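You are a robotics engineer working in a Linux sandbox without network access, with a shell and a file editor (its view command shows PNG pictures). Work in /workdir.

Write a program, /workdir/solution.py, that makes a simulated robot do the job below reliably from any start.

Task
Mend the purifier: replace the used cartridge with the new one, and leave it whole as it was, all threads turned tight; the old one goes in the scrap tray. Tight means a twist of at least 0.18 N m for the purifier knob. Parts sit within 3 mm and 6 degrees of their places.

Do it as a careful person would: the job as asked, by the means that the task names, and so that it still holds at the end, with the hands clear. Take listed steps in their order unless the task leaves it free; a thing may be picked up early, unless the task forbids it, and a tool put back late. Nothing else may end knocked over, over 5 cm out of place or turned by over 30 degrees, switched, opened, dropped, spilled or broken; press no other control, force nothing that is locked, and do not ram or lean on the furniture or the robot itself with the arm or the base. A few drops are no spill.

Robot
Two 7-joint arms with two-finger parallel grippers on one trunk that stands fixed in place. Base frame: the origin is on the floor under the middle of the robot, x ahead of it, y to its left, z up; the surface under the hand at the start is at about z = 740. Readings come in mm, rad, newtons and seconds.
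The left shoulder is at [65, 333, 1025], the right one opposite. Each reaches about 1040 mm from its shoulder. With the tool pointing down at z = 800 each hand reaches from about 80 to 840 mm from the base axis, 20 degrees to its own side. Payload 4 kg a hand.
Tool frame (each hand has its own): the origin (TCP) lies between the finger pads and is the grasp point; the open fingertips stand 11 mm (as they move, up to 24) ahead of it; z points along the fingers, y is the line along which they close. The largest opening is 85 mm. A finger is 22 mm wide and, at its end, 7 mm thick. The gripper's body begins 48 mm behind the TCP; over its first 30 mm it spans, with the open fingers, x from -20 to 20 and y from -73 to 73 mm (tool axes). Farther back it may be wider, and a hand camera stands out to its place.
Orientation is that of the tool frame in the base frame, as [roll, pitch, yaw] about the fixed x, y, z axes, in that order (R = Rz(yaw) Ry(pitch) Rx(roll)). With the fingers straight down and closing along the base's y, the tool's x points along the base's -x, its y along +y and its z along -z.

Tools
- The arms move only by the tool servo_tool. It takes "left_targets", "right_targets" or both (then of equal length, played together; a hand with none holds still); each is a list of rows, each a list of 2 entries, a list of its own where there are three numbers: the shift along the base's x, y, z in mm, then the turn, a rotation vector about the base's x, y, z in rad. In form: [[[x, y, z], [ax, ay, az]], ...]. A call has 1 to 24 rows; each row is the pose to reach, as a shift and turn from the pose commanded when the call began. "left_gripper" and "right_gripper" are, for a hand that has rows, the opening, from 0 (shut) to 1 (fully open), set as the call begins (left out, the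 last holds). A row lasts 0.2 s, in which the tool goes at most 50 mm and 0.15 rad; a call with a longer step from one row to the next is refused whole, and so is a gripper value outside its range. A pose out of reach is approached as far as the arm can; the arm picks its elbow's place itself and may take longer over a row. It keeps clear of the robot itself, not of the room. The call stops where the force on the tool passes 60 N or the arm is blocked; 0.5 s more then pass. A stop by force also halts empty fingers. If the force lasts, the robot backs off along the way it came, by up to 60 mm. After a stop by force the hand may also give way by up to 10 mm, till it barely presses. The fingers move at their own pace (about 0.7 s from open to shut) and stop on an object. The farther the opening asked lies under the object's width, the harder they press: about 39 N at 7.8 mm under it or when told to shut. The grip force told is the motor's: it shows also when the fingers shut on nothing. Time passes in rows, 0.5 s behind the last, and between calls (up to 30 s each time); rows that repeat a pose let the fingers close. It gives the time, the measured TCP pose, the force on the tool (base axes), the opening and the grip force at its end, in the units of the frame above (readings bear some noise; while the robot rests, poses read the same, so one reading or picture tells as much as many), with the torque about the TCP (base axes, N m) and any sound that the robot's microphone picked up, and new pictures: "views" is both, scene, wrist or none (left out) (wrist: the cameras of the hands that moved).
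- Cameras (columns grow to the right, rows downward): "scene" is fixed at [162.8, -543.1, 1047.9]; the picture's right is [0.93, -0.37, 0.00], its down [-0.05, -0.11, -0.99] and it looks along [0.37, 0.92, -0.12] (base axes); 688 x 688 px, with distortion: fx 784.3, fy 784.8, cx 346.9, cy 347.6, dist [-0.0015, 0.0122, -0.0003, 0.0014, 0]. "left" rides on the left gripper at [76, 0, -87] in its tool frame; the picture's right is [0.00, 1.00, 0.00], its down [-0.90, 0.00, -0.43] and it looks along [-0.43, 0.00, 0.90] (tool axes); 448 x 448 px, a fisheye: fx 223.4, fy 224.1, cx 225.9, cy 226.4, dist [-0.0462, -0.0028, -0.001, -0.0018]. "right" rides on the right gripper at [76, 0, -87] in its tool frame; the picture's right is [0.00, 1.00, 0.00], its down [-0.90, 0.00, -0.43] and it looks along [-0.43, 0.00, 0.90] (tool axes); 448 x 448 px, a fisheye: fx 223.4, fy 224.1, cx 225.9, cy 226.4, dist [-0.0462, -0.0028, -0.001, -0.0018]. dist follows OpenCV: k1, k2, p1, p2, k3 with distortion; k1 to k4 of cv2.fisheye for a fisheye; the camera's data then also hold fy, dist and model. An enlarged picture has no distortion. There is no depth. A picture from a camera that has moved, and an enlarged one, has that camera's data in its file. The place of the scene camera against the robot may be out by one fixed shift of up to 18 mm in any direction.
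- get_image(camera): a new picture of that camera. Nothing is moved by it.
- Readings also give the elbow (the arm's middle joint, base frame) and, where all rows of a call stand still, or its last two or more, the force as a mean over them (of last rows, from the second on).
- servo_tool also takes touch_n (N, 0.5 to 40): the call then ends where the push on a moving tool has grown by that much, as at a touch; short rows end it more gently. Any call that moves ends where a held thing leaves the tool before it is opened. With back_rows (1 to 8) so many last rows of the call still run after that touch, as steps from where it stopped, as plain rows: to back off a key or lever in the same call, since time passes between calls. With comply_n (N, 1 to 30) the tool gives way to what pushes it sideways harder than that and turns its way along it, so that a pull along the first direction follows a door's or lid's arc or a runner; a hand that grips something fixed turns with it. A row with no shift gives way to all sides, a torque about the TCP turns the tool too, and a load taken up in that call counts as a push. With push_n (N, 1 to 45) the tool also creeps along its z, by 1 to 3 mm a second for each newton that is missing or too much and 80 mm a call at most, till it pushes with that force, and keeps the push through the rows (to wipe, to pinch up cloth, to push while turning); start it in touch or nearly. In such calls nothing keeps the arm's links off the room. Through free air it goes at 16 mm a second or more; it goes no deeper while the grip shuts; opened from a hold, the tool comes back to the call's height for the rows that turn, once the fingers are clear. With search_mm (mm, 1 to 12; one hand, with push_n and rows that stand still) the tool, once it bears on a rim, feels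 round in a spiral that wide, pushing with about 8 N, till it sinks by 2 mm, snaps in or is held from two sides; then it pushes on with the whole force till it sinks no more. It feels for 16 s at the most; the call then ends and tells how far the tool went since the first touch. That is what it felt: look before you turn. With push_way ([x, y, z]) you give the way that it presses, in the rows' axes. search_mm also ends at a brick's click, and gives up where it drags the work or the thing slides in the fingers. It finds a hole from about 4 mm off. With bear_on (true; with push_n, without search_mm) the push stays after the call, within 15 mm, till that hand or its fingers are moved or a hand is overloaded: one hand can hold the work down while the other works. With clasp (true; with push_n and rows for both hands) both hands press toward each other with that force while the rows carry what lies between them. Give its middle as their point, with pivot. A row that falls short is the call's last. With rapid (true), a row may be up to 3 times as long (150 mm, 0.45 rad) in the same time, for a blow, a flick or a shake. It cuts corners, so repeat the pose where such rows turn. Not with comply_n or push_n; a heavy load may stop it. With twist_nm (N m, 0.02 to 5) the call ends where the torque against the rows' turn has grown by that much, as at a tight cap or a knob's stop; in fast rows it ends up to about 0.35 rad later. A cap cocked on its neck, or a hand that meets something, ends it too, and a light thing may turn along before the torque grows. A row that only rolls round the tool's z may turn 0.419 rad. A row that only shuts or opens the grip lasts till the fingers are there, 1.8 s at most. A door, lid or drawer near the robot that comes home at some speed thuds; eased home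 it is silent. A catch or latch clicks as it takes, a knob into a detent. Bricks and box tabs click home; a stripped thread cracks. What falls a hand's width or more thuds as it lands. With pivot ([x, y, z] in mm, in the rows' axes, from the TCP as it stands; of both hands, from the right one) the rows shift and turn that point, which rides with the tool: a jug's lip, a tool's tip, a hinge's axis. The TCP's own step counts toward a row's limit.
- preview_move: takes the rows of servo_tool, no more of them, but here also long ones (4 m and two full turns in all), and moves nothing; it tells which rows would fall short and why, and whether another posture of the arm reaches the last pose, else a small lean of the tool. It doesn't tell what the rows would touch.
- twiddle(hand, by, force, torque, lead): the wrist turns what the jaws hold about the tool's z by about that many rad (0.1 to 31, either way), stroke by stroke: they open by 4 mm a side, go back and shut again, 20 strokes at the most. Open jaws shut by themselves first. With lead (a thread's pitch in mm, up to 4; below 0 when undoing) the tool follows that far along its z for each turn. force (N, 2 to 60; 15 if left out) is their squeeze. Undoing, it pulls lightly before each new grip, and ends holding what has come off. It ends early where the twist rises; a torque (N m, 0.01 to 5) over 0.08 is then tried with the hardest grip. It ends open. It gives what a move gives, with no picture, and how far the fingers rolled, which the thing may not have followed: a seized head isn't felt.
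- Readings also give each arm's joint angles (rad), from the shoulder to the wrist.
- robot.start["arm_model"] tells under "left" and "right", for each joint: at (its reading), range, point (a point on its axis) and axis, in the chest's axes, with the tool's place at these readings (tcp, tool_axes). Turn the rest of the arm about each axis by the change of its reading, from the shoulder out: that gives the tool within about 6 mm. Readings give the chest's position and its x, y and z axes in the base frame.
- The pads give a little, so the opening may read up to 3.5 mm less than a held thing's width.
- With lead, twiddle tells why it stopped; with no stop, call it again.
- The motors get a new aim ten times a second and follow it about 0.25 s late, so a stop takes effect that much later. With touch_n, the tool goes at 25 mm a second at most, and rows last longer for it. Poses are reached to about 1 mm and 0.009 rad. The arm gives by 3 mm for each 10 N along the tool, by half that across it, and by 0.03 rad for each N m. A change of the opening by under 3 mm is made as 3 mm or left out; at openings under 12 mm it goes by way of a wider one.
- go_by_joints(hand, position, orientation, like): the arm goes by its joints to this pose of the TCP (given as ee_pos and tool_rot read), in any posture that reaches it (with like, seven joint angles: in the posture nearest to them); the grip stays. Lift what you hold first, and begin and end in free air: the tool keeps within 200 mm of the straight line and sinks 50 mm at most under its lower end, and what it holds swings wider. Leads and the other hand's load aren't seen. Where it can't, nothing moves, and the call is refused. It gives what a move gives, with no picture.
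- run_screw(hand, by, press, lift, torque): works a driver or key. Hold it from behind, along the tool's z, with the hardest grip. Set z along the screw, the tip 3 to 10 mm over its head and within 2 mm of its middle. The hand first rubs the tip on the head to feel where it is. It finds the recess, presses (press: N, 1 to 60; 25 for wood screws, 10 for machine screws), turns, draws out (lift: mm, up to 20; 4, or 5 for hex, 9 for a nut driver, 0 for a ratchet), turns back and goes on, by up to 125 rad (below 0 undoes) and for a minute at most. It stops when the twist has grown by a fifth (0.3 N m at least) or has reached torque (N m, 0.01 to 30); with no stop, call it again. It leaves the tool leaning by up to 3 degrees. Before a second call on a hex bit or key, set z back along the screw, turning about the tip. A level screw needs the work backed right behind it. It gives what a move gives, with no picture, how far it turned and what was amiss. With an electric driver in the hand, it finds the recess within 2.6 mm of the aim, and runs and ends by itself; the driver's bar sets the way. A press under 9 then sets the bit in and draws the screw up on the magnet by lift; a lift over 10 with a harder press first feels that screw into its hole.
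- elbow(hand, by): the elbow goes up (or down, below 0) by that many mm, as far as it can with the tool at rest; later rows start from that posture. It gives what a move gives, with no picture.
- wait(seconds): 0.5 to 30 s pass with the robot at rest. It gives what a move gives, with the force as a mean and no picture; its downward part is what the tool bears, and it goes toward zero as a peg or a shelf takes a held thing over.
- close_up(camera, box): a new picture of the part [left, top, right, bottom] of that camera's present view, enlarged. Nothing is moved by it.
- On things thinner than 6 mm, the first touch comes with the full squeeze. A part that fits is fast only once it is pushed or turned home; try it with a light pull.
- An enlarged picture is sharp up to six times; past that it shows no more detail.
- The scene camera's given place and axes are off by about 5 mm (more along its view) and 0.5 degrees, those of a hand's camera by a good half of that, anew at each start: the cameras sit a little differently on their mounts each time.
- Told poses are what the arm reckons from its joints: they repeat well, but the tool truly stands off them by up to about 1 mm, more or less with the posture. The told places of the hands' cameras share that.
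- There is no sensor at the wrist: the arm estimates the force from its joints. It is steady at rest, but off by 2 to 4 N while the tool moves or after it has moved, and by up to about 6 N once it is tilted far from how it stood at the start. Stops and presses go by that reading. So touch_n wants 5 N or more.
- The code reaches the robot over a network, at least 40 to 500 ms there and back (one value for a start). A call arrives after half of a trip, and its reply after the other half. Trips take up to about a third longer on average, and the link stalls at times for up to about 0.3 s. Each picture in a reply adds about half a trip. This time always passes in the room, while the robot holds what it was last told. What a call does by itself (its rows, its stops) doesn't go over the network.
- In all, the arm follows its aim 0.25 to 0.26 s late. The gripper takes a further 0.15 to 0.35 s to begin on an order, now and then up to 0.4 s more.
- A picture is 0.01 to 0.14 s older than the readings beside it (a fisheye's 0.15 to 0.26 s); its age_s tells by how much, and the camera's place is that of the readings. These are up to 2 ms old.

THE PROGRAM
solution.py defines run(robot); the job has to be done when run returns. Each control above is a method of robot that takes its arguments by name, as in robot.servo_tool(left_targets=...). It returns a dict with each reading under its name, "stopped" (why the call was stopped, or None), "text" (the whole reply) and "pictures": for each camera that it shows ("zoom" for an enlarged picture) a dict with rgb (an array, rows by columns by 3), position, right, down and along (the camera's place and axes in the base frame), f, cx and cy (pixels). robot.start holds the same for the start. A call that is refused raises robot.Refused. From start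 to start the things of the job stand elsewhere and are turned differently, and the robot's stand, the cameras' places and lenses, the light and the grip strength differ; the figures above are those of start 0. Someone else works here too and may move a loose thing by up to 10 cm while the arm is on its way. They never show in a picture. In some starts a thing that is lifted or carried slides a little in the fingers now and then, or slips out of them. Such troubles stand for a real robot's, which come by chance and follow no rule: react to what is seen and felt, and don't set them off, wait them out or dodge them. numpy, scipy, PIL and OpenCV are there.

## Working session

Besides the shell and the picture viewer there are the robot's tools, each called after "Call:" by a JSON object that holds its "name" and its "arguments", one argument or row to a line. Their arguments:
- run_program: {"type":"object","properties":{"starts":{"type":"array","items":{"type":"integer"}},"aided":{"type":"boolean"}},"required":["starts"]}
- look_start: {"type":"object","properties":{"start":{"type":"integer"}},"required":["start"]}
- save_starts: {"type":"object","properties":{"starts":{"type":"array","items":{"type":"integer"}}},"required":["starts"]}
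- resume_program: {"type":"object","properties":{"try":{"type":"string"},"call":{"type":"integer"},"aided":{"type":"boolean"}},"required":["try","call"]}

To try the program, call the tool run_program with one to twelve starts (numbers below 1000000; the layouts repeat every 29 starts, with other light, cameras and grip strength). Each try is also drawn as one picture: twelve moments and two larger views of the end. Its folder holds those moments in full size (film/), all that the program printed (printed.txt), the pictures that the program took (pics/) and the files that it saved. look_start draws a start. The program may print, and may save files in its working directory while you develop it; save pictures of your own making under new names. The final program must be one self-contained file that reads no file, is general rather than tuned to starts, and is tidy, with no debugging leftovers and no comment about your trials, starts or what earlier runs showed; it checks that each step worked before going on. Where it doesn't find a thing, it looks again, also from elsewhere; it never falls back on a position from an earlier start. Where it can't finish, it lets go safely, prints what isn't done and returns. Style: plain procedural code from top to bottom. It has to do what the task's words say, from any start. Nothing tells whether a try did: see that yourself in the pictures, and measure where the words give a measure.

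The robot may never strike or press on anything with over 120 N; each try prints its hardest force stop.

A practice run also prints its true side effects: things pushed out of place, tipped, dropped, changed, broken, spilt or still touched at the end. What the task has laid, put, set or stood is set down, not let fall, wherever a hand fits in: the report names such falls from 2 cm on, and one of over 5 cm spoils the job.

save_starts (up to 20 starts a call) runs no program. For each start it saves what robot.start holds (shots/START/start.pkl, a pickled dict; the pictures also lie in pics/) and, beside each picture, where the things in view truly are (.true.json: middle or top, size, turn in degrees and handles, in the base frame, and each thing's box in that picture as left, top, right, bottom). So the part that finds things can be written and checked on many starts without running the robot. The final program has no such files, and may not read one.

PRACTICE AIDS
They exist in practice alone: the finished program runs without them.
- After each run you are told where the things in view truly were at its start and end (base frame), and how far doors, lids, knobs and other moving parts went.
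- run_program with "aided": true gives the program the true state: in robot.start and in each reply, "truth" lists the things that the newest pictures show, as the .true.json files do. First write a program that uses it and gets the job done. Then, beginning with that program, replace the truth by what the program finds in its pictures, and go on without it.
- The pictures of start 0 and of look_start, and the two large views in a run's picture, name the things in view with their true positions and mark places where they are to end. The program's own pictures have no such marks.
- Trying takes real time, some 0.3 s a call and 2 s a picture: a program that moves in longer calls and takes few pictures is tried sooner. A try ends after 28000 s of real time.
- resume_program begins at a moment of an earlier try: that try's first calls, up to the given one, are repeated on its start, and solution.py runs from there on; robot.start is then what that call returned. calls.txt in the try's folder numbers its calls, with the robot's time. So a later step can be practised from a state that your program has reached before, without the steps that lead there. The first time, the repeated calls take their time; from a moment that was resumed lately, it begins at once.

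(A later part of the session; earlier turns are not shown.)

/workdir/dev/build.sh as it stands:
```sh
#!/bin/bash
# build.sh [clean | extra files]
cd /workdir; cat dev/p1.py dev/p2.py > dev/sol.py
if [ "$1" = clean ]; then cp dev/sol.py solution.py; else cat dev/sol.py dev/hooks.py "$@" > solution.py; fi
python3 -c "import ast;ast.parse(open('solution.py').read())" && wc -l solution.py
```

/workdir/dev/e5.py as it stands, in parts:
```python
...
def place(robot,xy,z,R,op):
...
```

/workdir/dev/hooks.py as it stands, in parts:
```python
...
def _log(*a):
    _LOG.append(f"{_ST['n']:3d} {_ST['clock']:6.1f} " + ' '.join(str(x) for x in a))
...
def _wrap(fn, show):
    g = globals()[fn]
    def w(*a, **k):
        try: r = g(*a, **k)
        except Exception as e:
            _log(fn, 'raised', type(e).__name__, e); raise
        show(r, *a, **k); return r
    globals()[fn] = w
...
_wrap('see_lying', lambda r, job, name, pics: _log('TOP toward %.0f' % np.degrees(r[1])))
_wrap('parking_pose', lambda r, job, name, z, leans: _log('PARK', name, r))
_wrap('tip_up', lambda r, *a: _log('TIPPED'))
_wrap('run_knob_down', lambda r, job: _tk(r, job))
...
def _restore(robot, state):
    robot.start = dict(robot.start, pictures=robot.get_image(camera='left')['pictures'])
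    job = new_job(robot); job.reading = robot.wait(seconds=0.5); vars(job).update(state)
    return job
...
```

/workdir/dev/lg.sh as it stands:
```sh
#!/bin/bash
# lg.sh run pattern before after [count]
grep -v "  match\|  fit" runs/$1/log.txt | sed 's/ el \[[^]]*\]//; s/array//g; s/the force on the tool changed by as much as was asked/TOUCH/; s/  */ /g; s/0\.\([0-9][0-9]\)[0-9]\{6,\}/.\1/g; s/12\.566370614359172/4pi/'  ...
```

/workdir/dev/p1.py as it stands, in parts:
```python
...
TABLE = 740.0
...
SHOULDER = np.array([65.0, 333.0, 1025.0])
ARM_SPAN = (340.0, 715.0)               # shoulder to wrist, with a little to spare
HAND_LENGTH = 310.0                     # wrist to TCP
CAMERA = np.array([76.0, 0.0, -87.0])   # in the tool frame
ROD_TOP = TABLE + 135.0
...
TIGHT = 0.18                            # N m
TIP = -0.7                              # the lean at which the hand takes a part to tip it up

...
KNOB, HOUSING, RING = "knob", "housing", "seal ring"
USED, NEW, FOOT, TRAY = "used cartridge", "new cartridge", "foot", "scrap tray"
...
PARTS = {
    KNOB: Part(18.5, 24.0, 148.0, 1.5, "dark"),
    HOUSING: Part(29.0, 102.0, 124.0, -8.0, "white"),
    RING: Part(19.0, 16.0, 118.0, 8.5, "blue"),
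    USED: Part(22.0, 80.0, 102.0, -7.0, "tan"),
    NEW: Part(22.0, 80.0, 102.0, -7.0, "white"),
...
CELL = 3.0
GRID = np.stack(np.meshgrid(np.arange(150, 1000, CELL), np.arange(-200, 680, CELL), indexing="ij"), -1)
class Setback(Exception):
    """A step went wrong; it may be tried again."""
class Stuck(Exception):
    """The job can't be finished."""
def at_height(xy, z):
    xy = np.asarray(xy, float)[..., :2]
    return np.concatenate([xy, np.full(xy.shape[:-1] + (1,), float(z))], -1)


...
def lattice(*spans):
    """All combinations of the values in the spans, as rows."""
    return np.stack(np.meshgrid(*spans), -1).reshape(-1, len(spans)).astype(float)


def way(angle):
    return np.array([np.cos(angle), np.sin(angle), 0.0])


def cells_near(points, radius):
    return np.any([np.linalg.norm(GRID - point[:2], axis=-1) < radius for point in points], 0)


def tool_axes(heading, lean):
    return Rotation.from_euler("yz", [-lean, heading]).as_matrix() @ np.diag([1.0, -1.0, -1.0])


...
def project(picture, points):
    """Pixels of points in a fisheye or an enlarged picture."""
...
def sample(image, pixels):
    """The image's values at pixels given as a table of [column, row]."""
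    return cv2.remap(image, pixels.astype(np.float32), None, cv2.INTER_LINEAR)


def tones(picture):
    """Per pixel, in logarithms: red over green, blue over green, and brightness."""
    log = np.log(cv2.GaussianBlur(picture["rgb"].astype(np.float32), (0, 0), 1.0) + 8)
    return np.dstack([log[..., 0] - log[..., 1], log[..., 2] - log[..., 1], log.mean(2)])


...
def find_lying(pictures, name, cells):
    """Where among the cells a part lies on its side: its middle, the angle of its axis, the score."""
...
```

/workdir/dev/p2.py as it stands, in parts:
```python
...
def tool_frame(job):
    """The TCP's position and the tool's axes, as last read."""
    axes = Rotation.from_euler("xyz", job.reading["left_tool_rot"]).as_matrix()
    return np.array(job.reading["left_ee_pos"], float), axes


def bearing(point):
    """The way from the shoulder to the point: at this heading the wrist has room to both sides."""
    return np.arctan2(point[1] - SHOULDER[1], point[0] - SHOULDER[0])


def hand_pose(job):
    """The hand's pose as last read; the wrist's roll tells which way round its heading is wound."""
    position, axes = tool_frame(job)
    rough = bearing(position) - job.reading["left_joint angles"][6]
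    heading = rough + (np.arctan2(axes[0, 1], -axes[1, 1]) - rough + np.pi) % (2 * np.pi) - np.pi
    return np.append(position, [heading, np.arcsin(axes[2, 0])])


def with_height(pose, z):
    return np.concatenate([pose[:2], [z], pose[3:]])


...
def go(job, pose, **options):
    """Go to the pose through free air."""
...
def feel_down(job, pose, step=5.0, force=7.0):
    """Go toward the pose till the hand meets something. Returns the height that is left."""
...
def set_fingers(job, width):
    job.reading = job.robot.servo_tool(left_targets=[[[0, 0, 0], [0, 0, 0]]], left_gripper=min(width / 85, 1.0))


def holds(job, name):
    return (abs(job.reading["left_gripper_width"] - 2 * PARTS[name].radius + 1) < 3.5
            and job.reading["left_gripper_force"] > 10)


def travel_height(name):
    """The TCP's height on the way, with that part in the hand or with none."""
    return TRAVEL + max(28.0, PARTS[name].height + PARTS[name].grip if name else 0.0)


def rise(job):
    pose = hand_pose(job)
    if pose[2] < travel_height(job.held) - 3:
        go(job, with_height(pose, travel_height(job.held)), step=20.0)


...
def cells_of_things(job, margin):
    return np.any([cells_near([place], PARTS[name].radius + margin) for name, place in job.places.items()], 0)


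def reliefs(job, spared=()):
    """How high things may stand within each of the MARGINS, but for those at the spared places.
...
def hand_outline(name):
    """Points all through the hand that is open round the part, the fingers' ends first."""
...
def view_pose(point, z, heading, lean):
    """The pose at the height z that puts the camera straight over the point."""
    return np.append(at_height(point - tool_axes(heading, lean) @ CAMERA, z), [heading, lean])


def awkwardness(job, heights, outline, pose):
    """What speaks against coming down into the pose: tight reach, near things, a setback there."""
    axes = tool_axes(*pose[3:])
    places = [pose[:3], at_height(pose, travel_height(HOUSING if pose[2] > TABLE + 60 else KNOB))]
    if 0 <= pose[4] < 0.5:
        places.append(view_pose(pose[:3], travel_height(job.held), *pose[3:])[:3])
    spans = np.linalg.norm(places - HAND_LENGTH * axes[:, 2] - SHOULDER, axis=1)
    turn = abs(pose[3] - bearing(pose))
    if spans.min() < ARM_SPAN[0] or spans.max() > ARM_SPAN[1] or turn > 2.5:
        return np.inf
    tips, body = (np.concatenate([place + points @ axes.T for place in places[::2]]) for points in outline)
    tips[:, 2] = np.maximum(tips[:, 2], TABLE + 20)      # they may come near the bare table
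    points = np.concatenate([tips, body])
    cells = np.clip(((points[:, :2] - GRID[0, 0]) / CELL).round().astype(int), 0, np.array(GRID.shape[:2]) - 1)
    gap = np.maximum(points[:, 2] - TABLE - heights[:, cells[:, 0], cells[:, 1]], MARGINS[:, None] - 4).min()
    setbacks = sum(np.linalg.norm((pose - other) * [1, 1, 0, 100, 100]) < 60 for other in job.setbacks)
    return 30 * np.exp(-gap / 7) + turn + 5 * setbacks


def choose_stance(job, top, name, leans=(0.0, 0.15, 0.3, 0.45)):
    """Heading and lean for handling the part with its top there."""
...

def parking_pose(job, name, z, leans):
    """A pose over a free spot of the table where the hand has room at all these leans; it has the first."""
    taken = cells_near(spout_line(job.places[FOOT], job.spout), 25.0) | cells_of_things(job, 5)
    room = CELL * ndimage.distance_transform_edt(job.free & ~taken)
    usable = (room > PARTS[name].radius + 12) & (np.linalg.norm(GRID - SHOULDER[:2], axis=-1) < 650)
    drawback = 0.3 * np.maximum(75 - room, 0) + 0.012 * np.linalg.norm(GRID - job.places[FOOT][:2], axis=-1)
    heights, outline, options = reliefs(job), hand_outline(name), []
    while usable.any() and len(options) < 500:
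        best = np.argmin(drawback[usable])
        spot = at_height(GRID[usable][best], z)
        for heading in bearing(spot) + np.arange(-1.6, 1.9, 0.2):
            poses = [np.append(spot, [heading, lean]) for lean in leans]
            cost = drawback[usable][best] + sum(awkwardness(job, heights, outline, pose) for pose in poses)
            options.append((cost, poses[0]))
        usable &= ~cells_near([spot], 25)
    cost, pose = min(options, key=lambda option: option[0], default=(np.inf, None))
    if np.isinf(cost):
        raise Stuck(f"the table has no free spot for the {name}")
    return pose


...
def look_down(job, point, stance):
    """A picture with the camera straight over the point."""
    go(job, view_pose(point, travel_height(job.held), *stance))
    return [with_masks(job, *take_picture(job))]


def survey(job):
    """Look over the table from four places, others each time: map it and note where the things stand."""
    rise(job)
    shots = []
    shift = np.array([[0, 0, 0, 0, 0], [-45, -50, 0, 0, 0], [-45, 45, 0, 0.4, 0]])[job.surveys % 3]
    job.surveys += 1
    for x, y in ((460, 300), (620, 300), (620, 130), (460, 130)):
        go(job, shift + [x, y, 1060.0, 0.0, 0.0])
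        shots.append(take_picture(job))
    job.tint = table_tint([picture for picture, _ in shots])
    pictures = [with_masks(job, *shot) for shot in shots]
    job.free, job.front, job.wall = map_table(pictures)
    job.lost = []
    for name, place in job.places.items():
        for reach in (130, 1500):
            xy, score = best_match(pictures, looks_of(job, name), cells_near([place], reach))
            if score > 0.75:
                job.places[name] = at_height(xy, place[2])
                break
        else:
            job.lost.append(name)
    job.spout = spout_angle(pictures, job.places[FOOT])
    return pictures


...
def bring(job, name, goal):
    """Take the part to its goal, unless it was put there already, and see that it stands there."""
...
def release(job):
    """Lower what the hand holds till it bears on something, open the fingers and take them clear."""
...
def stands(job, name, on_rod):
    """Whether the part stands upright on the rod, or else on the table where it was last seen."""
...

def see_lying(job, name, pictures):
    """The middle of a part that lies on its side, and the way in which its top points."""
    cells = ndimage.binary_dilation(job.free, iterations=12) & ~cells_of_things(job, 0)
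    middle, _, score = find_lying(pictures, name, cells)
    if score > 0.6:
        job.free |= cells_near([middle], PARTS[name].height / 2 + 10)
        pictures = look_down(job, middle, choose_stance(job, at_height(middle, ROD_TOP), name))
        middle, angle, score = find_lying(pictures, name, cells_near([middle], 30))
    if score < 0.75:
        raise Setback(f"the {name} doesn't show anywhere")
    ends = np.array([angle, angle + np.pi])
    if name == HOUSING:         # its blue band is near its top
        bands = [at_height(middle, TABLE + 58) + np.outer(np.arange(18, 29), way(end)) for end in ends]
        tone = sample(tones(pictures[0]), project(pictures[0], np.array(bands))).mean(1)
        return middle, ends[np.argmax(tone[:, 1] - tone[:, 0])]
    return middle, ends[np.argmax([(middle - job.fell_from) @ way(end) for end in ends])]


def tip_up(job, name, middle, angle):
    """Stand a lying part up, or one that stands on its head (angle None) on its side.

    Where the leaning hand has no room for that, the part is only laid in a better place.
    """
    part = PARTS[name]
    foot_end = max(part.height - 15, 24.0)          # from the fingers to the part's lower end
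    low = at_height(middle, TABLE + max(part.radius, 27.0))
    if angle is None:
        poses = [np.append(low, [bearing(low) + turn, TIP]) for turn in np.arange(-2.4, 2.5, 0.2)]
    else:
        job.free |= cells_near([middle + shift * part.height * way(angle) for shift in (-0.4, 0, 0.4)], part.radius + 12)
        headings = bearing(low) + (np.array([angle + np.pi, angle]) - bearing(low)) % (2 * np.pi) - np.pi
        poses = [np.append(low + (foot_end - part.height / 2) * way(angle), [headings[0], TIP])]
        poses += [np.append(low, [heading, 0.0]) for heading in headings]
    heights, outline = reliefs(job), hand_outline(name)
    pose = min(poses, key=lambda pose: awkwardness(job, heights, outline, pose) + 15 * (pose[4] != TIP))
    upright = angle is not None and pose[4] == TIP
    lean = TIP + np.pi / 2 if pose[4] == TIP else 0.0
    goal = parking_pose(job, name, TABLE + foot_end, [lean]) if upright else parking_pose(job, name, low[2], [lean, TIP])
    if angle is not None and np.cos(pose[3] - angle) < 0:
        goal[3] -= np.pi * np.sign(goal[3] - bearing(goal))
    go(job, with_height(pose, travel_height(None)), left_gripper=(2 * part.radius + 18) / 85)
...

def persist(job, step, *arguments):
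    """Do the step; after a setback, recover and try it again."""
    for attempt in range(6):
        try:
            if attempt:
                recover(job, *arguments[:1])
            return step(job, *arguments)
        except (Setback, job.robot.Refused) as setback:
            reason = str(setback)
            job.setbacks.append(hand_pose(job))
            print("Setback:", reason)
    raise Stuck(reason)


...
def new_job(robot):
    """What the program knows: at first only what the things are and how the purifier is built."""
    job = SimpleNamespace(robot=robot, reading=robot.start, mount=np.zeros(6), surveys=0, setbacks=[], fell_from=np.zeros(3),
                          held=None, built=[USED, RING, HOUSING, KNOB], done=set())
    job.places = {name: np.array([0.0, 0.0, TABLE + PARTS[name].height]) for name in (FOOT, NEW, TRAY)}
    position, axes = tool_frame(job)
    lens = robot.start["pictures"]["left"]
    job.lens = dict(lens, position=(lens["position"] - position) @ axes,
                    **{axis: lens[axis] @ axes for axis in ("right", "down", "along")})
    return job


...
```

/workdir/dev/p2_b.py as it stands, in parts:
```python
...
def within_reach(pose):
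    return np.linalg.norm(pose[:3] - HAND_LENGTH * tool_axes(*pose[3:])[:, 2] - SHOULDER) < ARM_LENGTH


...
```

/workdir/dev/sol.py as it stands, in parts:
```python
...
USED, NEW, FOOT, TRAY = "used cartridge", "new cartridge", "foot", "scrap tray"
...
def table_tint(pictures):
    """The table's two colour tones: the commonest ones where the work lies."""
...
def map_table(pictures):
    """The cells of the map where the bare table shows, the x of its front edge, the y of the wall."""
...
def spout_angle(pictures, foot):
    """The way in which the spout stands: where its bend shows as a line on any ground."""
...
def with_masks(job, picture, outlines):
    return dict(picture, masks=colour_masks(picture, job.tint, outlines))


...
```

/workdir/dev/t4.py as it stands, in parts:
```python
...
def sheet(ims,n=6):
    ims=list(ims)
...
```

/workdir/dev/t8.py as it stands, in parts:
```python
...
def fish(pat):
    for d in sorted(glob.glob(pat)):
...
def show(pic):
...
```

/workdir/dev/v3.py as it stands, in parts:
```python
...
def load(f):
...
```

Call:
{"name": "resume_program", "arguments": {
  "try": "018_start39",
  "call": 210,
  "aided": true
}}

```text
start 39: the program ran to its end; ended at 592 s after 32 calls; force stops 0; side effects: none; picture: runs/024_start39/film.png
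truly, at the start (base frame, mm): purifier foot middle [602.0, 101.0, 808.0], turned -123.0 degrees; new cartridge middle [730.0, 190.0, 780.0], turned -108.0 degrees; purifier housing middle [593.0, 116.0, 813.0], turned -123.0 degrees; purifier knob middle [593.0, 116.0, 876.0], turned -123.0 degrees; scrap tray top [591.0, 372.0, 744.0], turned -82.0 degrees; water basin middle [547.0, -115.0, 760.0], turned -90.0 degrees; water pump middle [497.0, -245.0, 766.0], turned -90.0 degrees; scrap tray middle [591.0, 372.0, 755.0], turned -82.0 degrees; battery cover middle [592.0, -245.0, 755.0], turned -90.0 degrees; battery middle [657.0, -210.0, 765.0], turned -90.0 degrees
truly, at the end (base frame, mm): purifier foot middle [602.0, 101.0, 808.0], turned -123.0 degrees; new cartridge middle [594.0, 116.0, 802.0], turned -49.0 degrees; seal ring middle [594.0, 116.0, 850.0], turned -88.0 degrees; purifier housing middle [485.0, 115.0, 769.0], turned 3.0 degrees; purifier knob middle [440.0, 113.0, 752.0], turned -61.0 degrees; used cartridge middle [593.0, 374.0, 784.0], turned -97.0 degrees; scrap tray top [592.0, 372.0, 744.0], turned -82.0 degrees; leaflet middle [913.0, 233.0, 873.0], turned -86.0 degrees; scrap tray middle [592.0, 372.0, 755.0], turned -82.0 degrees; water pump middle [497.0, -245.0, 766.0], turned -90.0 degrees; battery cover middle [592.0, -245.0, 755.0], turned -90.0 degrees; water basin middle [547.0, -115.0, 760.0], turned -90.0 degrees
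Setback the hand didn't reach its pose
ution.py", line 1117, in _run
    persist(job, bring, name, FOOT)
    ~~~~~~~^^^^^^^^^^^^^^^^^^^^^^^^
  File "solution.py", line 983, in persist
    return step(job, *arguments)
  File "solution.py", line 1059, in w
    try: r = g(*a, **k)
             ~^^^^^^^^^
  File "solution.py", line 1059, in w
    try: r = g(*a, **k)
             ~^^^^^^^^^
  File "solution.py", line 843, in bring
    pick_up(job, name)
    ~~~~~~~^^^^^^^^^^^
  File "solution.py", line 716, in pick_up
    reach_round(job, name, choose_stance(job, place_of(job, name), name))
                                              ~~~~~~~~^^^^^^^^^^^
  File "solution.py", line 472, in place_of
    return at_height(job.places[FOOT], TABLE + PARTS[name].seat) if name in job.built else job.places[name]
                                                                                           ~~~~~~~~~~^^^^^^
KeyError: 'housing'
```

```bash
cd /workdir && dev/lg.sh 023_start38 "LYING" 2 14 1 330; echo; dev/lg.sh 024_start39 "LYING" 2 18 1 330; ls runs/023_start38/pics | tail -5
```

```text
 19 433.2 servo 2 [391.7, 160.6, 924.5] [-3.136, -0.002, -0.487] F [-1.0, 0.8, -0.4] Tz 0.12 w 85.2 0.0 j7 0.169 
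 21 433.2 locate raised Setback the new cartridge doesn't show where it was
 21 433.2 LYING new cartridge [594.44 172.07 762. ] 67 1.04 {'name': 'new cartridge', 'centre': [594.0, 171.0, 762.0], 'size': [44.0, 44.0, 80.0], 'yaw': -22.0, 'tilt': 90, 'foot_top_z': [735.0, 789.0]}
 21 433.2 STANCE new cartridge [594.44 172.07 875. ] [0.5 0. ]
 22 439.4 servo 11 [528.2, 135.2, 924.9] [-3.14, 0.005, 0.503] F [-2.8, 0.5, -0.1] Tz 0.16 w 85.2 0.0 j7 -0.581 
 23 439.4 LYING new cartridge [593.15 171.79 762. ] 67 1.05 {'name': 'new cartridge', 'centre': [594.0, 171.0, 762.0], 'size': [44.0, 44.0, 80.0], 'yaw': -22.0, 'tilt': 90, 'foot_top_z': [735.0, 789.0]}
 23 439.4 TOP toward 247
 23 439.4 PARK new cartridge [345. 214. 805. 1.2 0.87]
 24 445.6 servo 24 {'left_gripper': .72} [580.9, 147.9, 925.3] [-3.137, 0.668, -1.866] F [-0.9, 1.6, 0.0] Tz -0.09 w 62.5 0.0 j7 1.11 
 25 446.9 servo 3 {'left_gripper': .72} [582.9, 149.6, 925.0] [3.135, 0.698, -1.984] F [-0.5, 1.0, -0.7] Tz -0.08 w 62.5 0.0 j7 1.143 
 26 451.3 servo 24 {'touch_n': 7.0} [583.3, 149.2, 842.9] [-3.14, 0.7, -1.977] F [-1.7, 1.2, 1.3] Tz -0.04 w 62.5 0.3 j7 1.044 ['stopped in row 19 (left hand): TOUCH']
 27 452.5 servo 17 {'touch_n': 7.0} [583.6, 149.1, 843.0] [-3.14, 0.698, -1.977] F [-1.7, 1.1, 1.5] Tz -0.14 w 62.5 0.5 j7 1.044 ['stopped in row 3 (left hand): TOUCH']
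 27 452.5 tip_up raised Setback the fingers met something over the new cartridge
 27 452.5 bring raised KeyError 'new cartridge'
 27 452.5 bring raised KeyError 'new cartridge'
 27 452.5 Traceback (most recent call last):
 File "solution.py", line 1090, in run

 26 580.7 servo 2 [511.6, 138.5, 924.6] [3.134, 0.0, -0.394] F [0.3, -0.8, 0.6] Tz 0.01 w 85.1 0.1 j7 -0.003 
 28 580.7 locate raised Setback the housing doesn't show where it was
 28 580.7 LYING housing [854.48 307.44 769. ] -2 1.01 {'name': 'purifier housing', 'centre': [485.0, 115.0, 769.0], 'size': [58.0, 58.0, 102.0], 'yaw': 3.0, 'tilt': 90, 'foot_top_z': [739.0, 799.0]}
 28 580.7 STANCE housing [854.48 307.44 875. ] [-0.03 0.45]
 29 587.4 servo 10 [824.4, 308.4, 924.9] [-3.138, -0.449, -0.033] F [0.6, -0.8, 0.3] Tz -0.18 w 85.1 0.0 j7 0.051 
 30 587.4 LYING housing [862.1 317.86 769. ] -83 0.79 {'name': 'purifier housing', 'centre': [485.0, 115.0, 769.0], 'size': [58.0, 58.0, 102.0], 'yaw': 3.0, 'tilt': 90, 'foot_top_z': [739.0, 799.0]}
 30 587.4 TOP toward -83
 30 587.4 PARK housing [687. 235. 827. -0.16 0.87]
 31 590.4 servo 18 {'left_gripper': .89} [831.0, 302.3, 924.7] [-3.14, -0.222, -0.323] F [-0.3, -0.5, 0.5] Tz 0.07 w 76.5 0.2 j7 0.312 ['left hand out of reach, approached as far as the arm can: row 4 (row 4: joint 4 at its end (1 is at the shoulder); short by 3.0 mm and 0.052 rad)']
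 32 591.7 servo 15 {'left_gripper': .89} [830.5, 302.7, 924.3] [-3.138, -0.218, -0.333] F [-0.1, -0.9, 0.7] Tz 0.04 w 76.5 0.0 j7 0.319 ['left hand out of reach, approached as far as the arm can: row 1 (row 1: joint 4 at its end (1 is at the shoulder); short by 4.0 mm and 0.087 rad)']
 32 591.7 go raised Setback the hand didn't reach its pose
 32 591.7 tip_up raised Setback the hand didn't reach its pose
 32 591.7 bring raised KeyError 'housing'
 32 591.7 bring raised KeyError 'housing'
 32 591.7 Traceback (most recent call last):
 File "solution.py", line 1090, in run
 try: _run(_Robot(robot))
 ~~~~^^^^^^^^^^^^^^^
 File "solution.py", line 1117, in _run
 persist(job, bring, name, FOOT)
 ~~~~~~~^^^^^^^^^^^^^^^^^^^^^^^^
175_left.png
176_zoom.json
176_zoom.png
179_left.json
179_left.png
```

View /workdir/runs/023_start38/film.png

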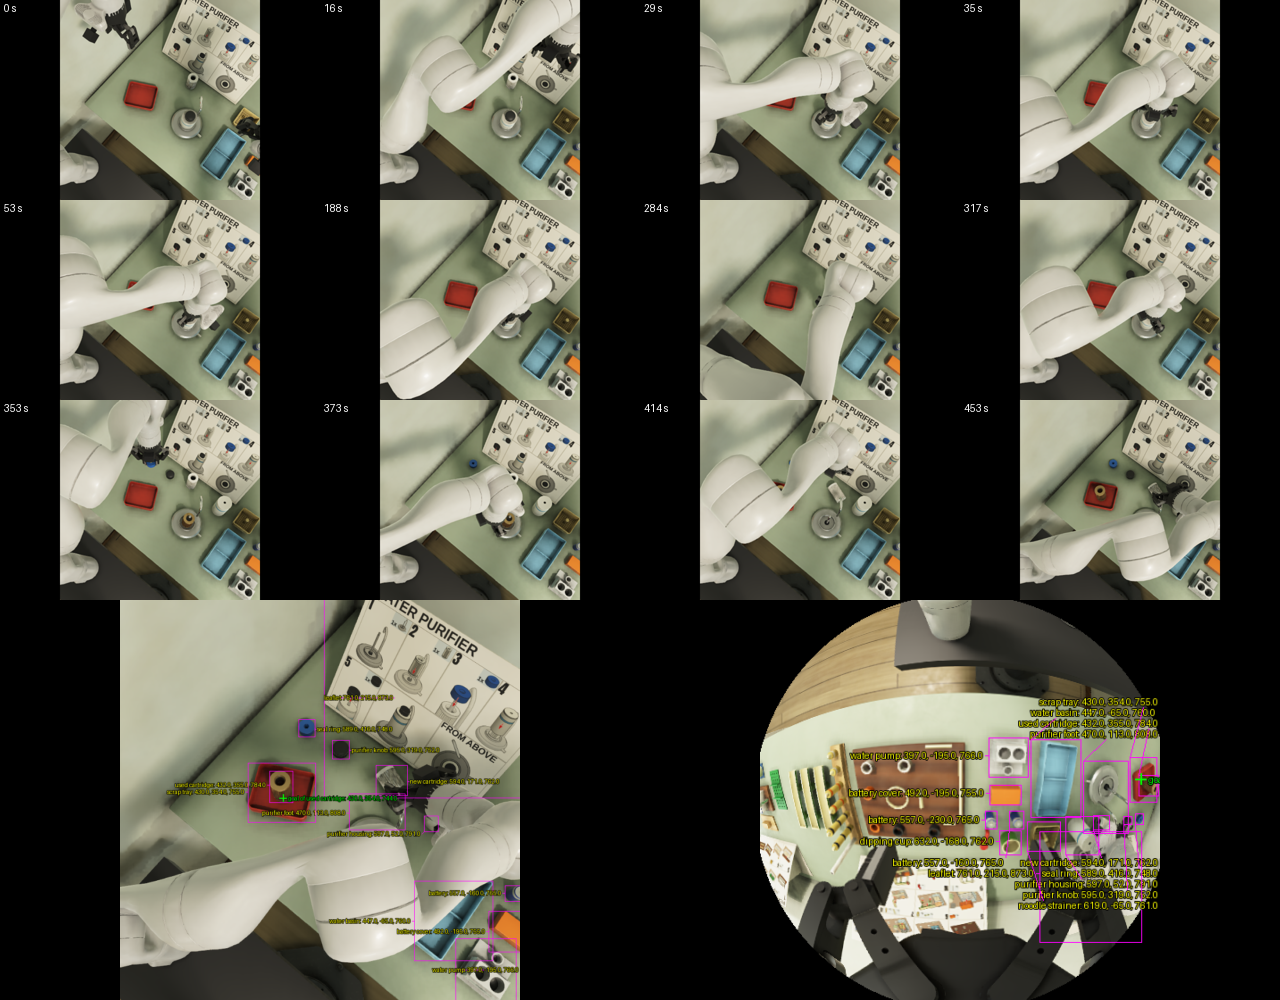

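```bash
cd /workdir && cat dev/t8.py | head -50; cat dev/t12.py; cat dev/t11.py
```

```text
from t4 import *
TN={KNOB:'purifier knob',HOUSING:'purifier housing',RING:'seal ring',USED:'used cartridge',NEW:'new cartridge',TRAY:'scrap tray'}
def fish(pat):
    for d in sorted(glob.glob(pat)):
        try: F=pickle.load(open(d+'/fish.pkl','rb'))
        except Exception: continue
        for f in F:
            if f['tint'] is None: continue
            f['run']=d[5:]; yield f
def show(pic):
    m=pic['masks']; im=np.zeros(pic['rgb'].shape,'u1')
    for k,c in (('seen',(90,0,90)),('table',(0,140,0)),('dark',(50,50,50)),('white',(255,255,255)),('blue',(255,80,0)),('tan',(0,170,230)),('red',(0,0,255))): im[m[k]>0]=c
    return im
if __name__=='__main__':
  acc={}; ims=[]; got=set()
  for f in fish(sys.argv[1]):
    cam=f['shot'][0]['position']
    if abs(f['tcp'][0][2]-1060)<3: continue
    name=min(f['places'],key=lambda n:np.linalg.norm(f['places'][n][:2]-cam[:2])+(n==TRAY)*8)
    if np.linalg.norm(f['places'][name][:2]-cam[:2])>12: continue
    job=SimpleNamespace(**f); pic=with_masks(job,*f['shot']); L=looks_of(job,name)
    xy,s=best_match([pic],L,f['places'][name],40); key=(name,f['built'][-1] if name==FOOT and f['built'] else '')
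    parts=[match([pic],[(l[0],l[1],1.0,l[3])],f['places'][name][None])[0]/1.05 for l in L]
    acc.setdefault(key,[]).append([s,np.linalg.norm(xy-f['places'][name][:2])]+parts)
    if s<.85 and (f['run'],key) not in got: got.add((f['run'],key)); ims+=[cv2.resize(x[30:260,110:340],(300,300)) for x in (pic['rgb'][...,::-1],show(pic))]
  for k,v in acc.items(): v=np.array(v); print(k,len(v),'min %.2f'%v[:,0].min(),'off %.1f'%v[:,1].max(),v[:,2:].min(0))
  if ims: sheet(ims[:12])
from t8 import *
ims=[]
for d in sorted(glob.glob(sys.argv[1])):
    try: F=pickle.load(open(d+'/fish.pkl','rb'))
    except Exception: continue
    job=SimpleNamespace(held=None,built=[USED,RING,HOUSING,KNOB],setbacks=[]); job.places={n:np.array([0,0,TABLE+PARTS[n].height]) for n in (FOOT,NEW,TRAY)}
    job.tint=table_tint([f['shot'][0] for f in F[:4]]); pics=[with_masks(job,*f['shot']) for f in F[:4]]
    job.free,job.front,job.wall=map_table(pics); t=time.time()
    for n in job.places: job.places[n][:2]=best_match(pics,looks_of(job,n),cells_near([job.places[n]],1500))[0]
    job.spout=spout_angle(pics,job.places[FOOT]); out=[]
    def st(n,leans=(0,.15,.3,.45)):
        top=place_of(job,n); s=choose_stance(job,top,n,leans); c=awkwardness(job,reliefs(job,[top]),hand_outline(n),np.append(top+PARTS[n].grip*UP,s)); out.append('%s %.1f/%.2f c%.0f'%(n[:4],s[0]-bearing(top),s[1],c))
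    for n in (KNOB,HOUSING,RING):
        st(n); job.built.pop(); job.held=n; p=parking_pose(job,n,TABLE+PARTS[n].height+PARTS[n].grip,[0]); job.places[n]=at_height(p,TABLE+PARTS[n].height); job.held=None
    st(USED); job.places[USED]=at_height(job.places[TRAY],824); job.built.pop(); out.append('|')
    im=np.dstack([np.clip(reliefs(job)[0]*1.5,0,255)]*3).astype('u1'); im[job.free&(im[...,0]==0)]=(0,70,0); ims.append(cv2.resize(im[::-1,::-1][50:240,40:250],None,fx=1.4,fy=1.4))
    for n in (USED,NEW,RING,HOUSING,KNOB): st(n)
    print(d[9:],*out,'t %.1f'%(time.time()-t))
sheet(ims[:15],5)
from t8 import *
ims=[]
for run,name in (('018_start38',NEW),('018_start39',HOUSING),('018_start41',HOUSING)):
    F=[f for f in fish('runs/'+run) if abs(f['tcp'][0][2]-1060)<3][-4:]
    for f in F[:3]:
        t=f['truth'].get(TN[name]) or [g['truth'][TN[name]] for g in F if TN[name] in g['truth']][0]
        pic=with_masks(SimpleNamespace(**f),*f['shot']); c=np.clip(project(pic,np.array(t['centre'],float)).astype(int),70,378)
        ims+=[cv2.resize(x[c[1]-70:c[1]+70,c[0]-70:c[0]+70],(250,250),interpolation=cv2.INTER_CUBIC) for x in (pic['rgb'][...,::-1],show(pic))]
    print(t)
sheet(ims,6)
```

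```bash
cd /workdir && cat > dev/t13.py <<'EOF'
from t8 import *
ims=[]
for run in sys.argv[1:]:
    F=[f for f in fish('runs/'+run) if abs(f['tcp'][0][2]-1060)<3][-4:]
    for f in F[:2]:
        pic=with_masks(SimpleNamespace(**f),*f['shot'])
        ims+=[cv2.resize(x[20:330,70:380],(400,400),interpolation=cv2.INTER_CUBIC) for x in (pic['rgb'][...,::-1],show(pic))]
sheet(ims,4)
EOF
python3 dev/t13.py 023_start38 024_start39; cat dev/t4.py | head -20
```

```text
import sys,pickle,glob,time; sys.path.insert(0,'dev')
import sol; from sol import *
np.set_printoptions(precision=2,suppress=True,linewidth=200)
def recs(pat):
    out=[]
    for d in sorted(glob.glob(pat)):
        try: R=pickle.load(open(d+'/rec.pkl','rb'))
        except Exception: continue
        for r in R: r['run']=d[5:]; out.append(r)
    return out
def draw(r,found=None,sz=300):
    f=r['res'][0] if found is None else found
    im=r['pic']['rgb'][...,::-1].copy()
    for rad,dep,side in sol.RIMS[r['name']]:
        m=rad*circle(36)+dep*UP
        p=project(r['pic'],r['top']+(m*[1,-1,-1]@tool_axes(0,f[3])+f[:3])@r['axes'].T)
        for q in p: cv2.circle(im,(int(round(q[0])),int(round(q[1]))),1,(0,0,255),-1)
    im=cv2.resize(im,(sz,sz),interpolation=cv2.INTER_AREA); cv2.putText(im,f"{r['run']} {r['n']}",(3,14),0,.45,(255,0,255),1); return im
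def sheet(ims,n=6):
    ims=list(ims)Traceback (most recent call last):
  File "/workdir/dev/t13.py", line 8, in <module>
    sheet(ims,4)
    ~~~~~^^^^^^^
  File "/workdir/dev/t4.py", line 22, in sheet
    cv2.imwrite('dev/a.png',np.vstack([np.hstack(ims[i:i+n]) for i in range(0,len(ims),n)]))
                            ~~~~~~~~~^^^^^^^^^^^^^^^^^^^^^^^^^^^^^^^^^^^^^^^^^^^^^^^^^^^^^^
    return _nx.concatenate(arrs, 0, dtype=dtype, casting=casting)
           ~~~~~~~~~~~~~~~^^^^^^^^^^^^^^^^^^^^^^^^^^^^^^^^^^^^^^^
ValueError: need at least one array to concatenate
```

View /workdir/dev/a.png

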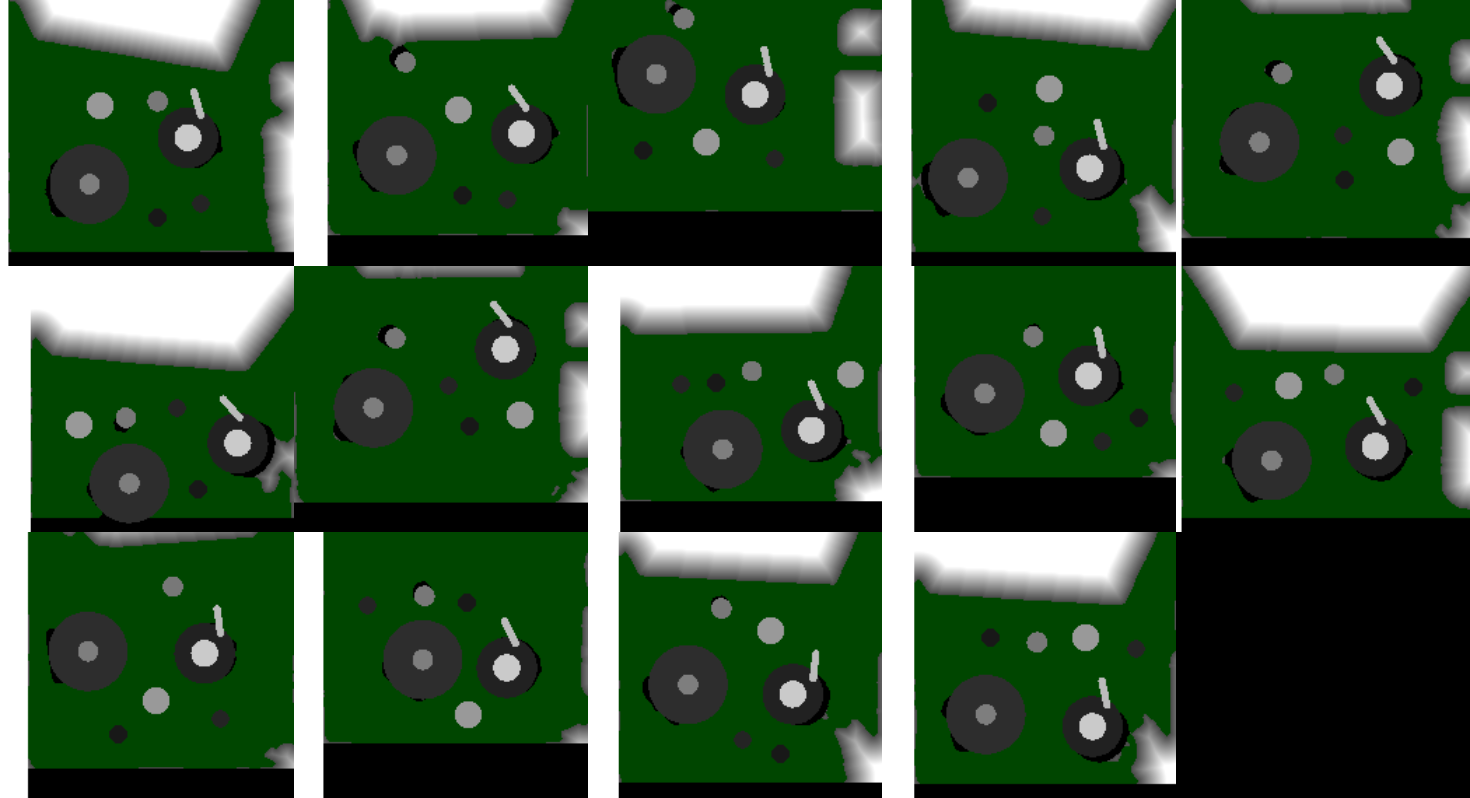

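```bash
cd /workdir && cat > dev/t13.py <<'EOF'
from t8 import *
def last_survey(run):
    F=[f for f in pickle.load(open('runs/'+run+'/fish.pkl','rb')) if abs(f['tcp'][0][2]-1060)<3][-4:]
    job=SimpleNamespace(**F[-1],setbacks=[]); job.tint=table_tint([f['shot'][0] for f in F]); pics=[with_masks(job,*f['shot']) for f in F]
    job.free,job.front,job.wall=map_table(pics); job.spout=spout_angle(pics,job.places[FOOT])
    return job,pics
if __name__=='__main__':
  ims=[]
  for run in sys.argv[1:]:
    for pic in last_survey(run)[1][::3]:
        ims+=[cv2.resize(x[20:330,70:380],(380,380),interpolation=cv2.INTER_CUBIC) for x in (pic['rgb'][...,::-1],show(pic))]
  sheet(ims,4)
EOF
python3 dev/t13.py 023_start38 024_start39
```

```text
(no output)
```

View /workdir/dev/a.png

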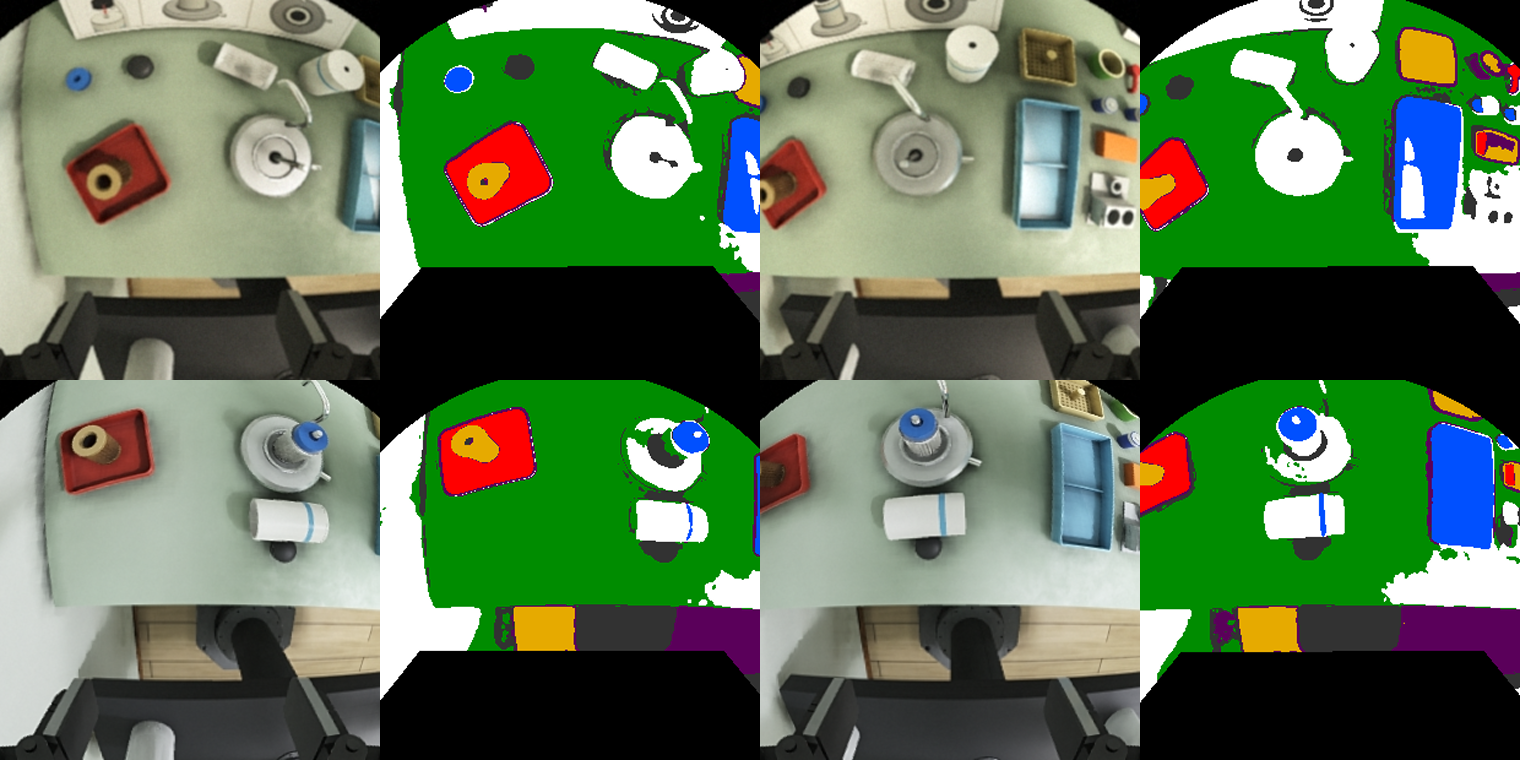

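```bash
cd /workdir && python3 - <<'EOF'
s=open('dev/p2.py').read()
a=s.index('def awkwardness('); b=s.index('    tips, body = (')
s=s[:a]+'''def within_reach(position, axes):
    """Whether the arm's elbow and wrist can bend so as to bring the TCP there."""
    wrist = position - HAND_LENGTH * axes[:, 2] - SHOULDER
    span = np.linalg.norm(wrist)
    if not ARM_SPAN[0] < span < ARM_SPAN[1]:
        return False
    slope = np.arccos((span ** 2 + FOREARM ** 2 - UPPER_ARM ** 2) / (2 * span * FOREARM))
    return np.arccos(wrist @ axes[:, 2] / span) - slope < WRIST_BEND


def awkwardness(job, heights, outline, pose):
    """What speaks against coming down into the pose: tight reach, near things, a setback there."""
    axes = tool_axes(*pose[3:])
    places = [pose[:3], at_height(pose, travel_height(HOUSING if pose[2] > TABLE + 60 else KNOB))]
    if 0 <= pose[4] < 0.5:
        places.append(view_pose(pose[:3], travel_height(job.held), *pose[3:])[:3])
    turn = abs(pose[3] - bearing(pose))
    if turn > 2.5 or not all(within_reach(place, axes) for place in places):
        return np.inf
'''+s[b:]
a=s.index('def see_lying('); b=s.index('def persist(')
s=s[:a]+'''def see_lying(job, name, pictures):
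    """The middle of a part that lies on its side, and the way in which its top points."""
    part = PARTS[name]
    cells = (CELL * ndimage.distance_transform_edt(job.ground) > 0.6 * part.radius) & ~cells_of_things(job, 0)
    for reach in (160, 1500):
        middle, _, score = find_lying(pictures, name, cells & cells_near([job.fell_from], reach))
        if score > 0.5:
            job.free |= job.ground & cells_near([middle], part.height / 2 + part.radius)
            views = look_down(job, middle, choose_stance(job, at_height(middle, ROD_TOP), name))
            middle, angle, score = find_lying(views, name, cells_near([middle], 30))
        if score > 0.65:
            break
    else:
        raise Setback(f"the {name} doesn't show anywhere")
    ends = np.array([angle, angle + np.pi])
    if name == HOUSING:         # its blue band is near its top
        bands = [at_height(middle, TABLE + 58) + np.outer(np.arange(18, 29), way(end)) for end in ends]
        tone = sample(tones(views[0]), project(views[0], np.array(bands))).mean(1)
        return middle, ends[np.argmax(tone[:, 1] - tone[:, 0])]
    return middle, ends[np.argmax([(middle - job.fell_from) @ way(end) for end in ends])]


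def shift_part(job, name, start, end):
    """Take the part with the hand in the pose start and set it down with the hand in the pose end."""
    go(job, with_height(start, travel_height(None)), left_gripper=(2 * PARTS[name].radius + 18) / 85)
    if feel_down(job, start) > 4:
        raise Setback(f"the fingers met something over the {name}")
    set_fingers(job, 0.0)
    if not holds(job, name):
        raise Setback(f"the fingers didn't shut on the {name}")
    job.held = name
    try:
        rise(job)
        go(job, with_height(end, travel_height(name)))
        go(job, with_height(end, end[2] + 25), step=25.0)
    finally:
        job.fell_from = tool_frame(job)[0]
        release(job)


def tip_up(job, name, middle, angle, haste):
    """Stand up a part that lies with its top toward the angle.

    The hand takes it leaning over its top and sets it down leaning the other way. Where it has too
    little room for that (haste: how little will do), the part is only laid in a better place.
    """
    part = PARTS[name]
    low, high = part.radius + 8, max(part.height - 15, 26.0)       # the TCP over the table, before and after
    heights, outline, options = reliefs(job), hand_outline(name), []
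    for side, leans in ((1, TIP), (-1, TIP[::-1])):
        heading = nearest_turn(angle + (side < 0) * np.pi, bearing(middle))
        grips = [(high - part.height / 2, leans[0])]
        grips += list(lattice(np.linspace(-0.7, 0.7, 5) * max(part.height / 2 - 5, 0), [0.0, -0.25, 0.25]))
        for shift, lean in grips:
            pose = np.append(at_height(middle + shift * way(angle), TABLE + low), [heading, lean])
            cost = awkwardness(job, heights, outline, pose)
            options.append((2 * cost - haste if lean == leans[0] else cost + 5 * abs(lean), pose, side, leans))
    cost, start, side, leans = min(options, key=lambda option: option[0])
    if np.isinf(cost):
        raise Stuck(f"the {name} lies out of reach")
    if start[4] == leans[0]:
        end = parking_pose(job, name, TABLE + high, [leans[1]])
    else:
        end = parking_pose(job, name, TABLE + low, [start[4], leans[0]], part.height / 2)
    shift_part(job, name, start, end)
    job.fell_from = end[:3] - 80 * side * way(end[3])
    job.places[name] = at_height(end, TABLE + part.height)


def recover(job, name=None):
    """Get the hand clear, look over the table again, and see that the part is held or stands upright."""
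    if job.held and not holds(job, job.held):
        job.fell_from = tool_frame(job)[0]
        job.held = None
    if not job.held:
        set_fingers(job, 85.0)
    for haste in (15, 30, 45, 60, 75):
        if name and not job.held and name not in job.built:
            job.places.setdefault(name, at_height(job.fell_from, TABLE + PARTS[name].height))
        pictures = survey(job)
        if not name or job.held:
            return
        if name in job.places and name not in job.lost and stands(job, name, False):
            return
        job.places.pop(name, None)
        if stands(job, name, True):
            return
        tip_up(job, name, *see_lying(job, name, pictures), haste)
    raise Setback(f"the {name} won't stand up")


'''+s[b:]
s=s.replace('''def parking_pose(job, name, z, leans):
    """A pose over a free spot of the table where the hand has room at all these leans; it has the first."""
''','''def parking_pose(job, name, z, leans, length=0.0):
    """A pose over a free spot of the table where the hand has room at all these leans; it has the first.

    length: how much more room than a standing part's the spot needs.
    """
''').replace("usable = (room > PARTS[name].radius + 12)","usable = (room > PARTS[name].radius + 12 + length)")
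s=s.replace('''def hand_pose(job):''','''def nearest_turn(angle, near):
    """The angle, give or take whole turns, that lies nearest to near."""
    return near + (angle - near + np.pi) % (2 * np.pi) - np.pi


def hand_pose(job):''').replace('''    rough = bearing(position) - job.reading["left_joint angles"][6]
    heading = rough + (np.arctan2(axes[0, 1], -axes[1, 1]) - rough + np.pi) % (2 * np.pi) - np.pi
''','''    heading = nearest_turn(np.arctan2(axes[0, 1], -axes[1, 1]), bearing(position) - job.reading["left_joint angles"][6])
''')
s=s.replace('''    job.spout = spout_angle(pictures, job.places[FOOT])
''','''    job.spout = spout_angle(pictures, job.places[FOOT])
    job.ground = job.ground | job.free | cells_of_things(job, 15)
''').replace("fell_from=np.zeros(3),\n","fell_from=np.zeros(3), ground=False,\n")
open('dev/p2.py','w').write(s)
s=open('dev/p1.py').read()
s=s.replace('''ARM_SPAN = (340.0, 715.0)               # shoulder to wrist, with a little to spare
HAND_LENGTH = 310.0                     # wrist to TCP
''','''UPPER_ARM, FOREARM, HAND_LENGTH = 421.0, 317.0, 310.0
ARM_SPAN = (340.0, 715.0)               # shoulder to wrist, with a little to spare
WRIST_BEND = 1.9
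''').replace("TIP = -0.7                              # the lean at which the hand takes a part to tip it up","TIP = (-0.7, 0.87)                      # two leans of the hand, a quarter turn apart")
open('dev/p1.py','w').write(s)
s=open('dev/hooks.py').read()
s=s.replace("lambda r, job, name, z, leans: _log('PARK'","lambda r, job, name, *a: _log('PARK'").replace("_wrap('tip_up', lambda r, *a: _log('TIPPED'))","_wrap('shift_part', lambda r, job, name, a, b: _log('SHIFTED', name, a, b))")
open('dev/hooks.py','w').write(s)
EOF
cat > dev/x6.py <<'EOF'

def _P(x, y, z): return np.array([x, y, z], float)
def _run(robot):
    if robot.start['left_ee_pos'][0] > 600:
        name = NEW; st = dict(mount=np.array([1.9, 2.35, 1.18, .00489, .0036, .00348]), built=[], held=NEW,
            places={FOOT: _P(458, 125, 762), TRAY: _P(431, 355, 770), USED: _P(432, 355, 824), KNOB: _P(595, 319, 764), HOUSING: _P(597, 52, 842), RING: _P(589, 416, 756)})
    else:
        name = HOUSING; st = dict(mount=np.array([0.35, 0.34, 8.12, .00647, -.00277, .00207]), built=[NEW, RING], held=HOUSING,
            places={FOOT: _P(593, 116, 762), TRAY: _P(592, 372, 770), USED: _P(593, 374, 824), KNOB: _P(451, 115, 764)})
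    job = _restore(robot, st); job.surveys = 1
    job.ground = (GRID[..., 0] > 345) & (GRID[..., 0] < 700) & (GRID[..., 1] > 0) & (GRID[..., 1] < 490)
    first = [1]
    def step(job, *a):
        if first and first.pop(): raise Setback('test')
        bring(job, *a)
    persist(job, step, name, FOOT)
EOF
dev/build.sh dev/x6.py
```

```text
1150 solution.py
```

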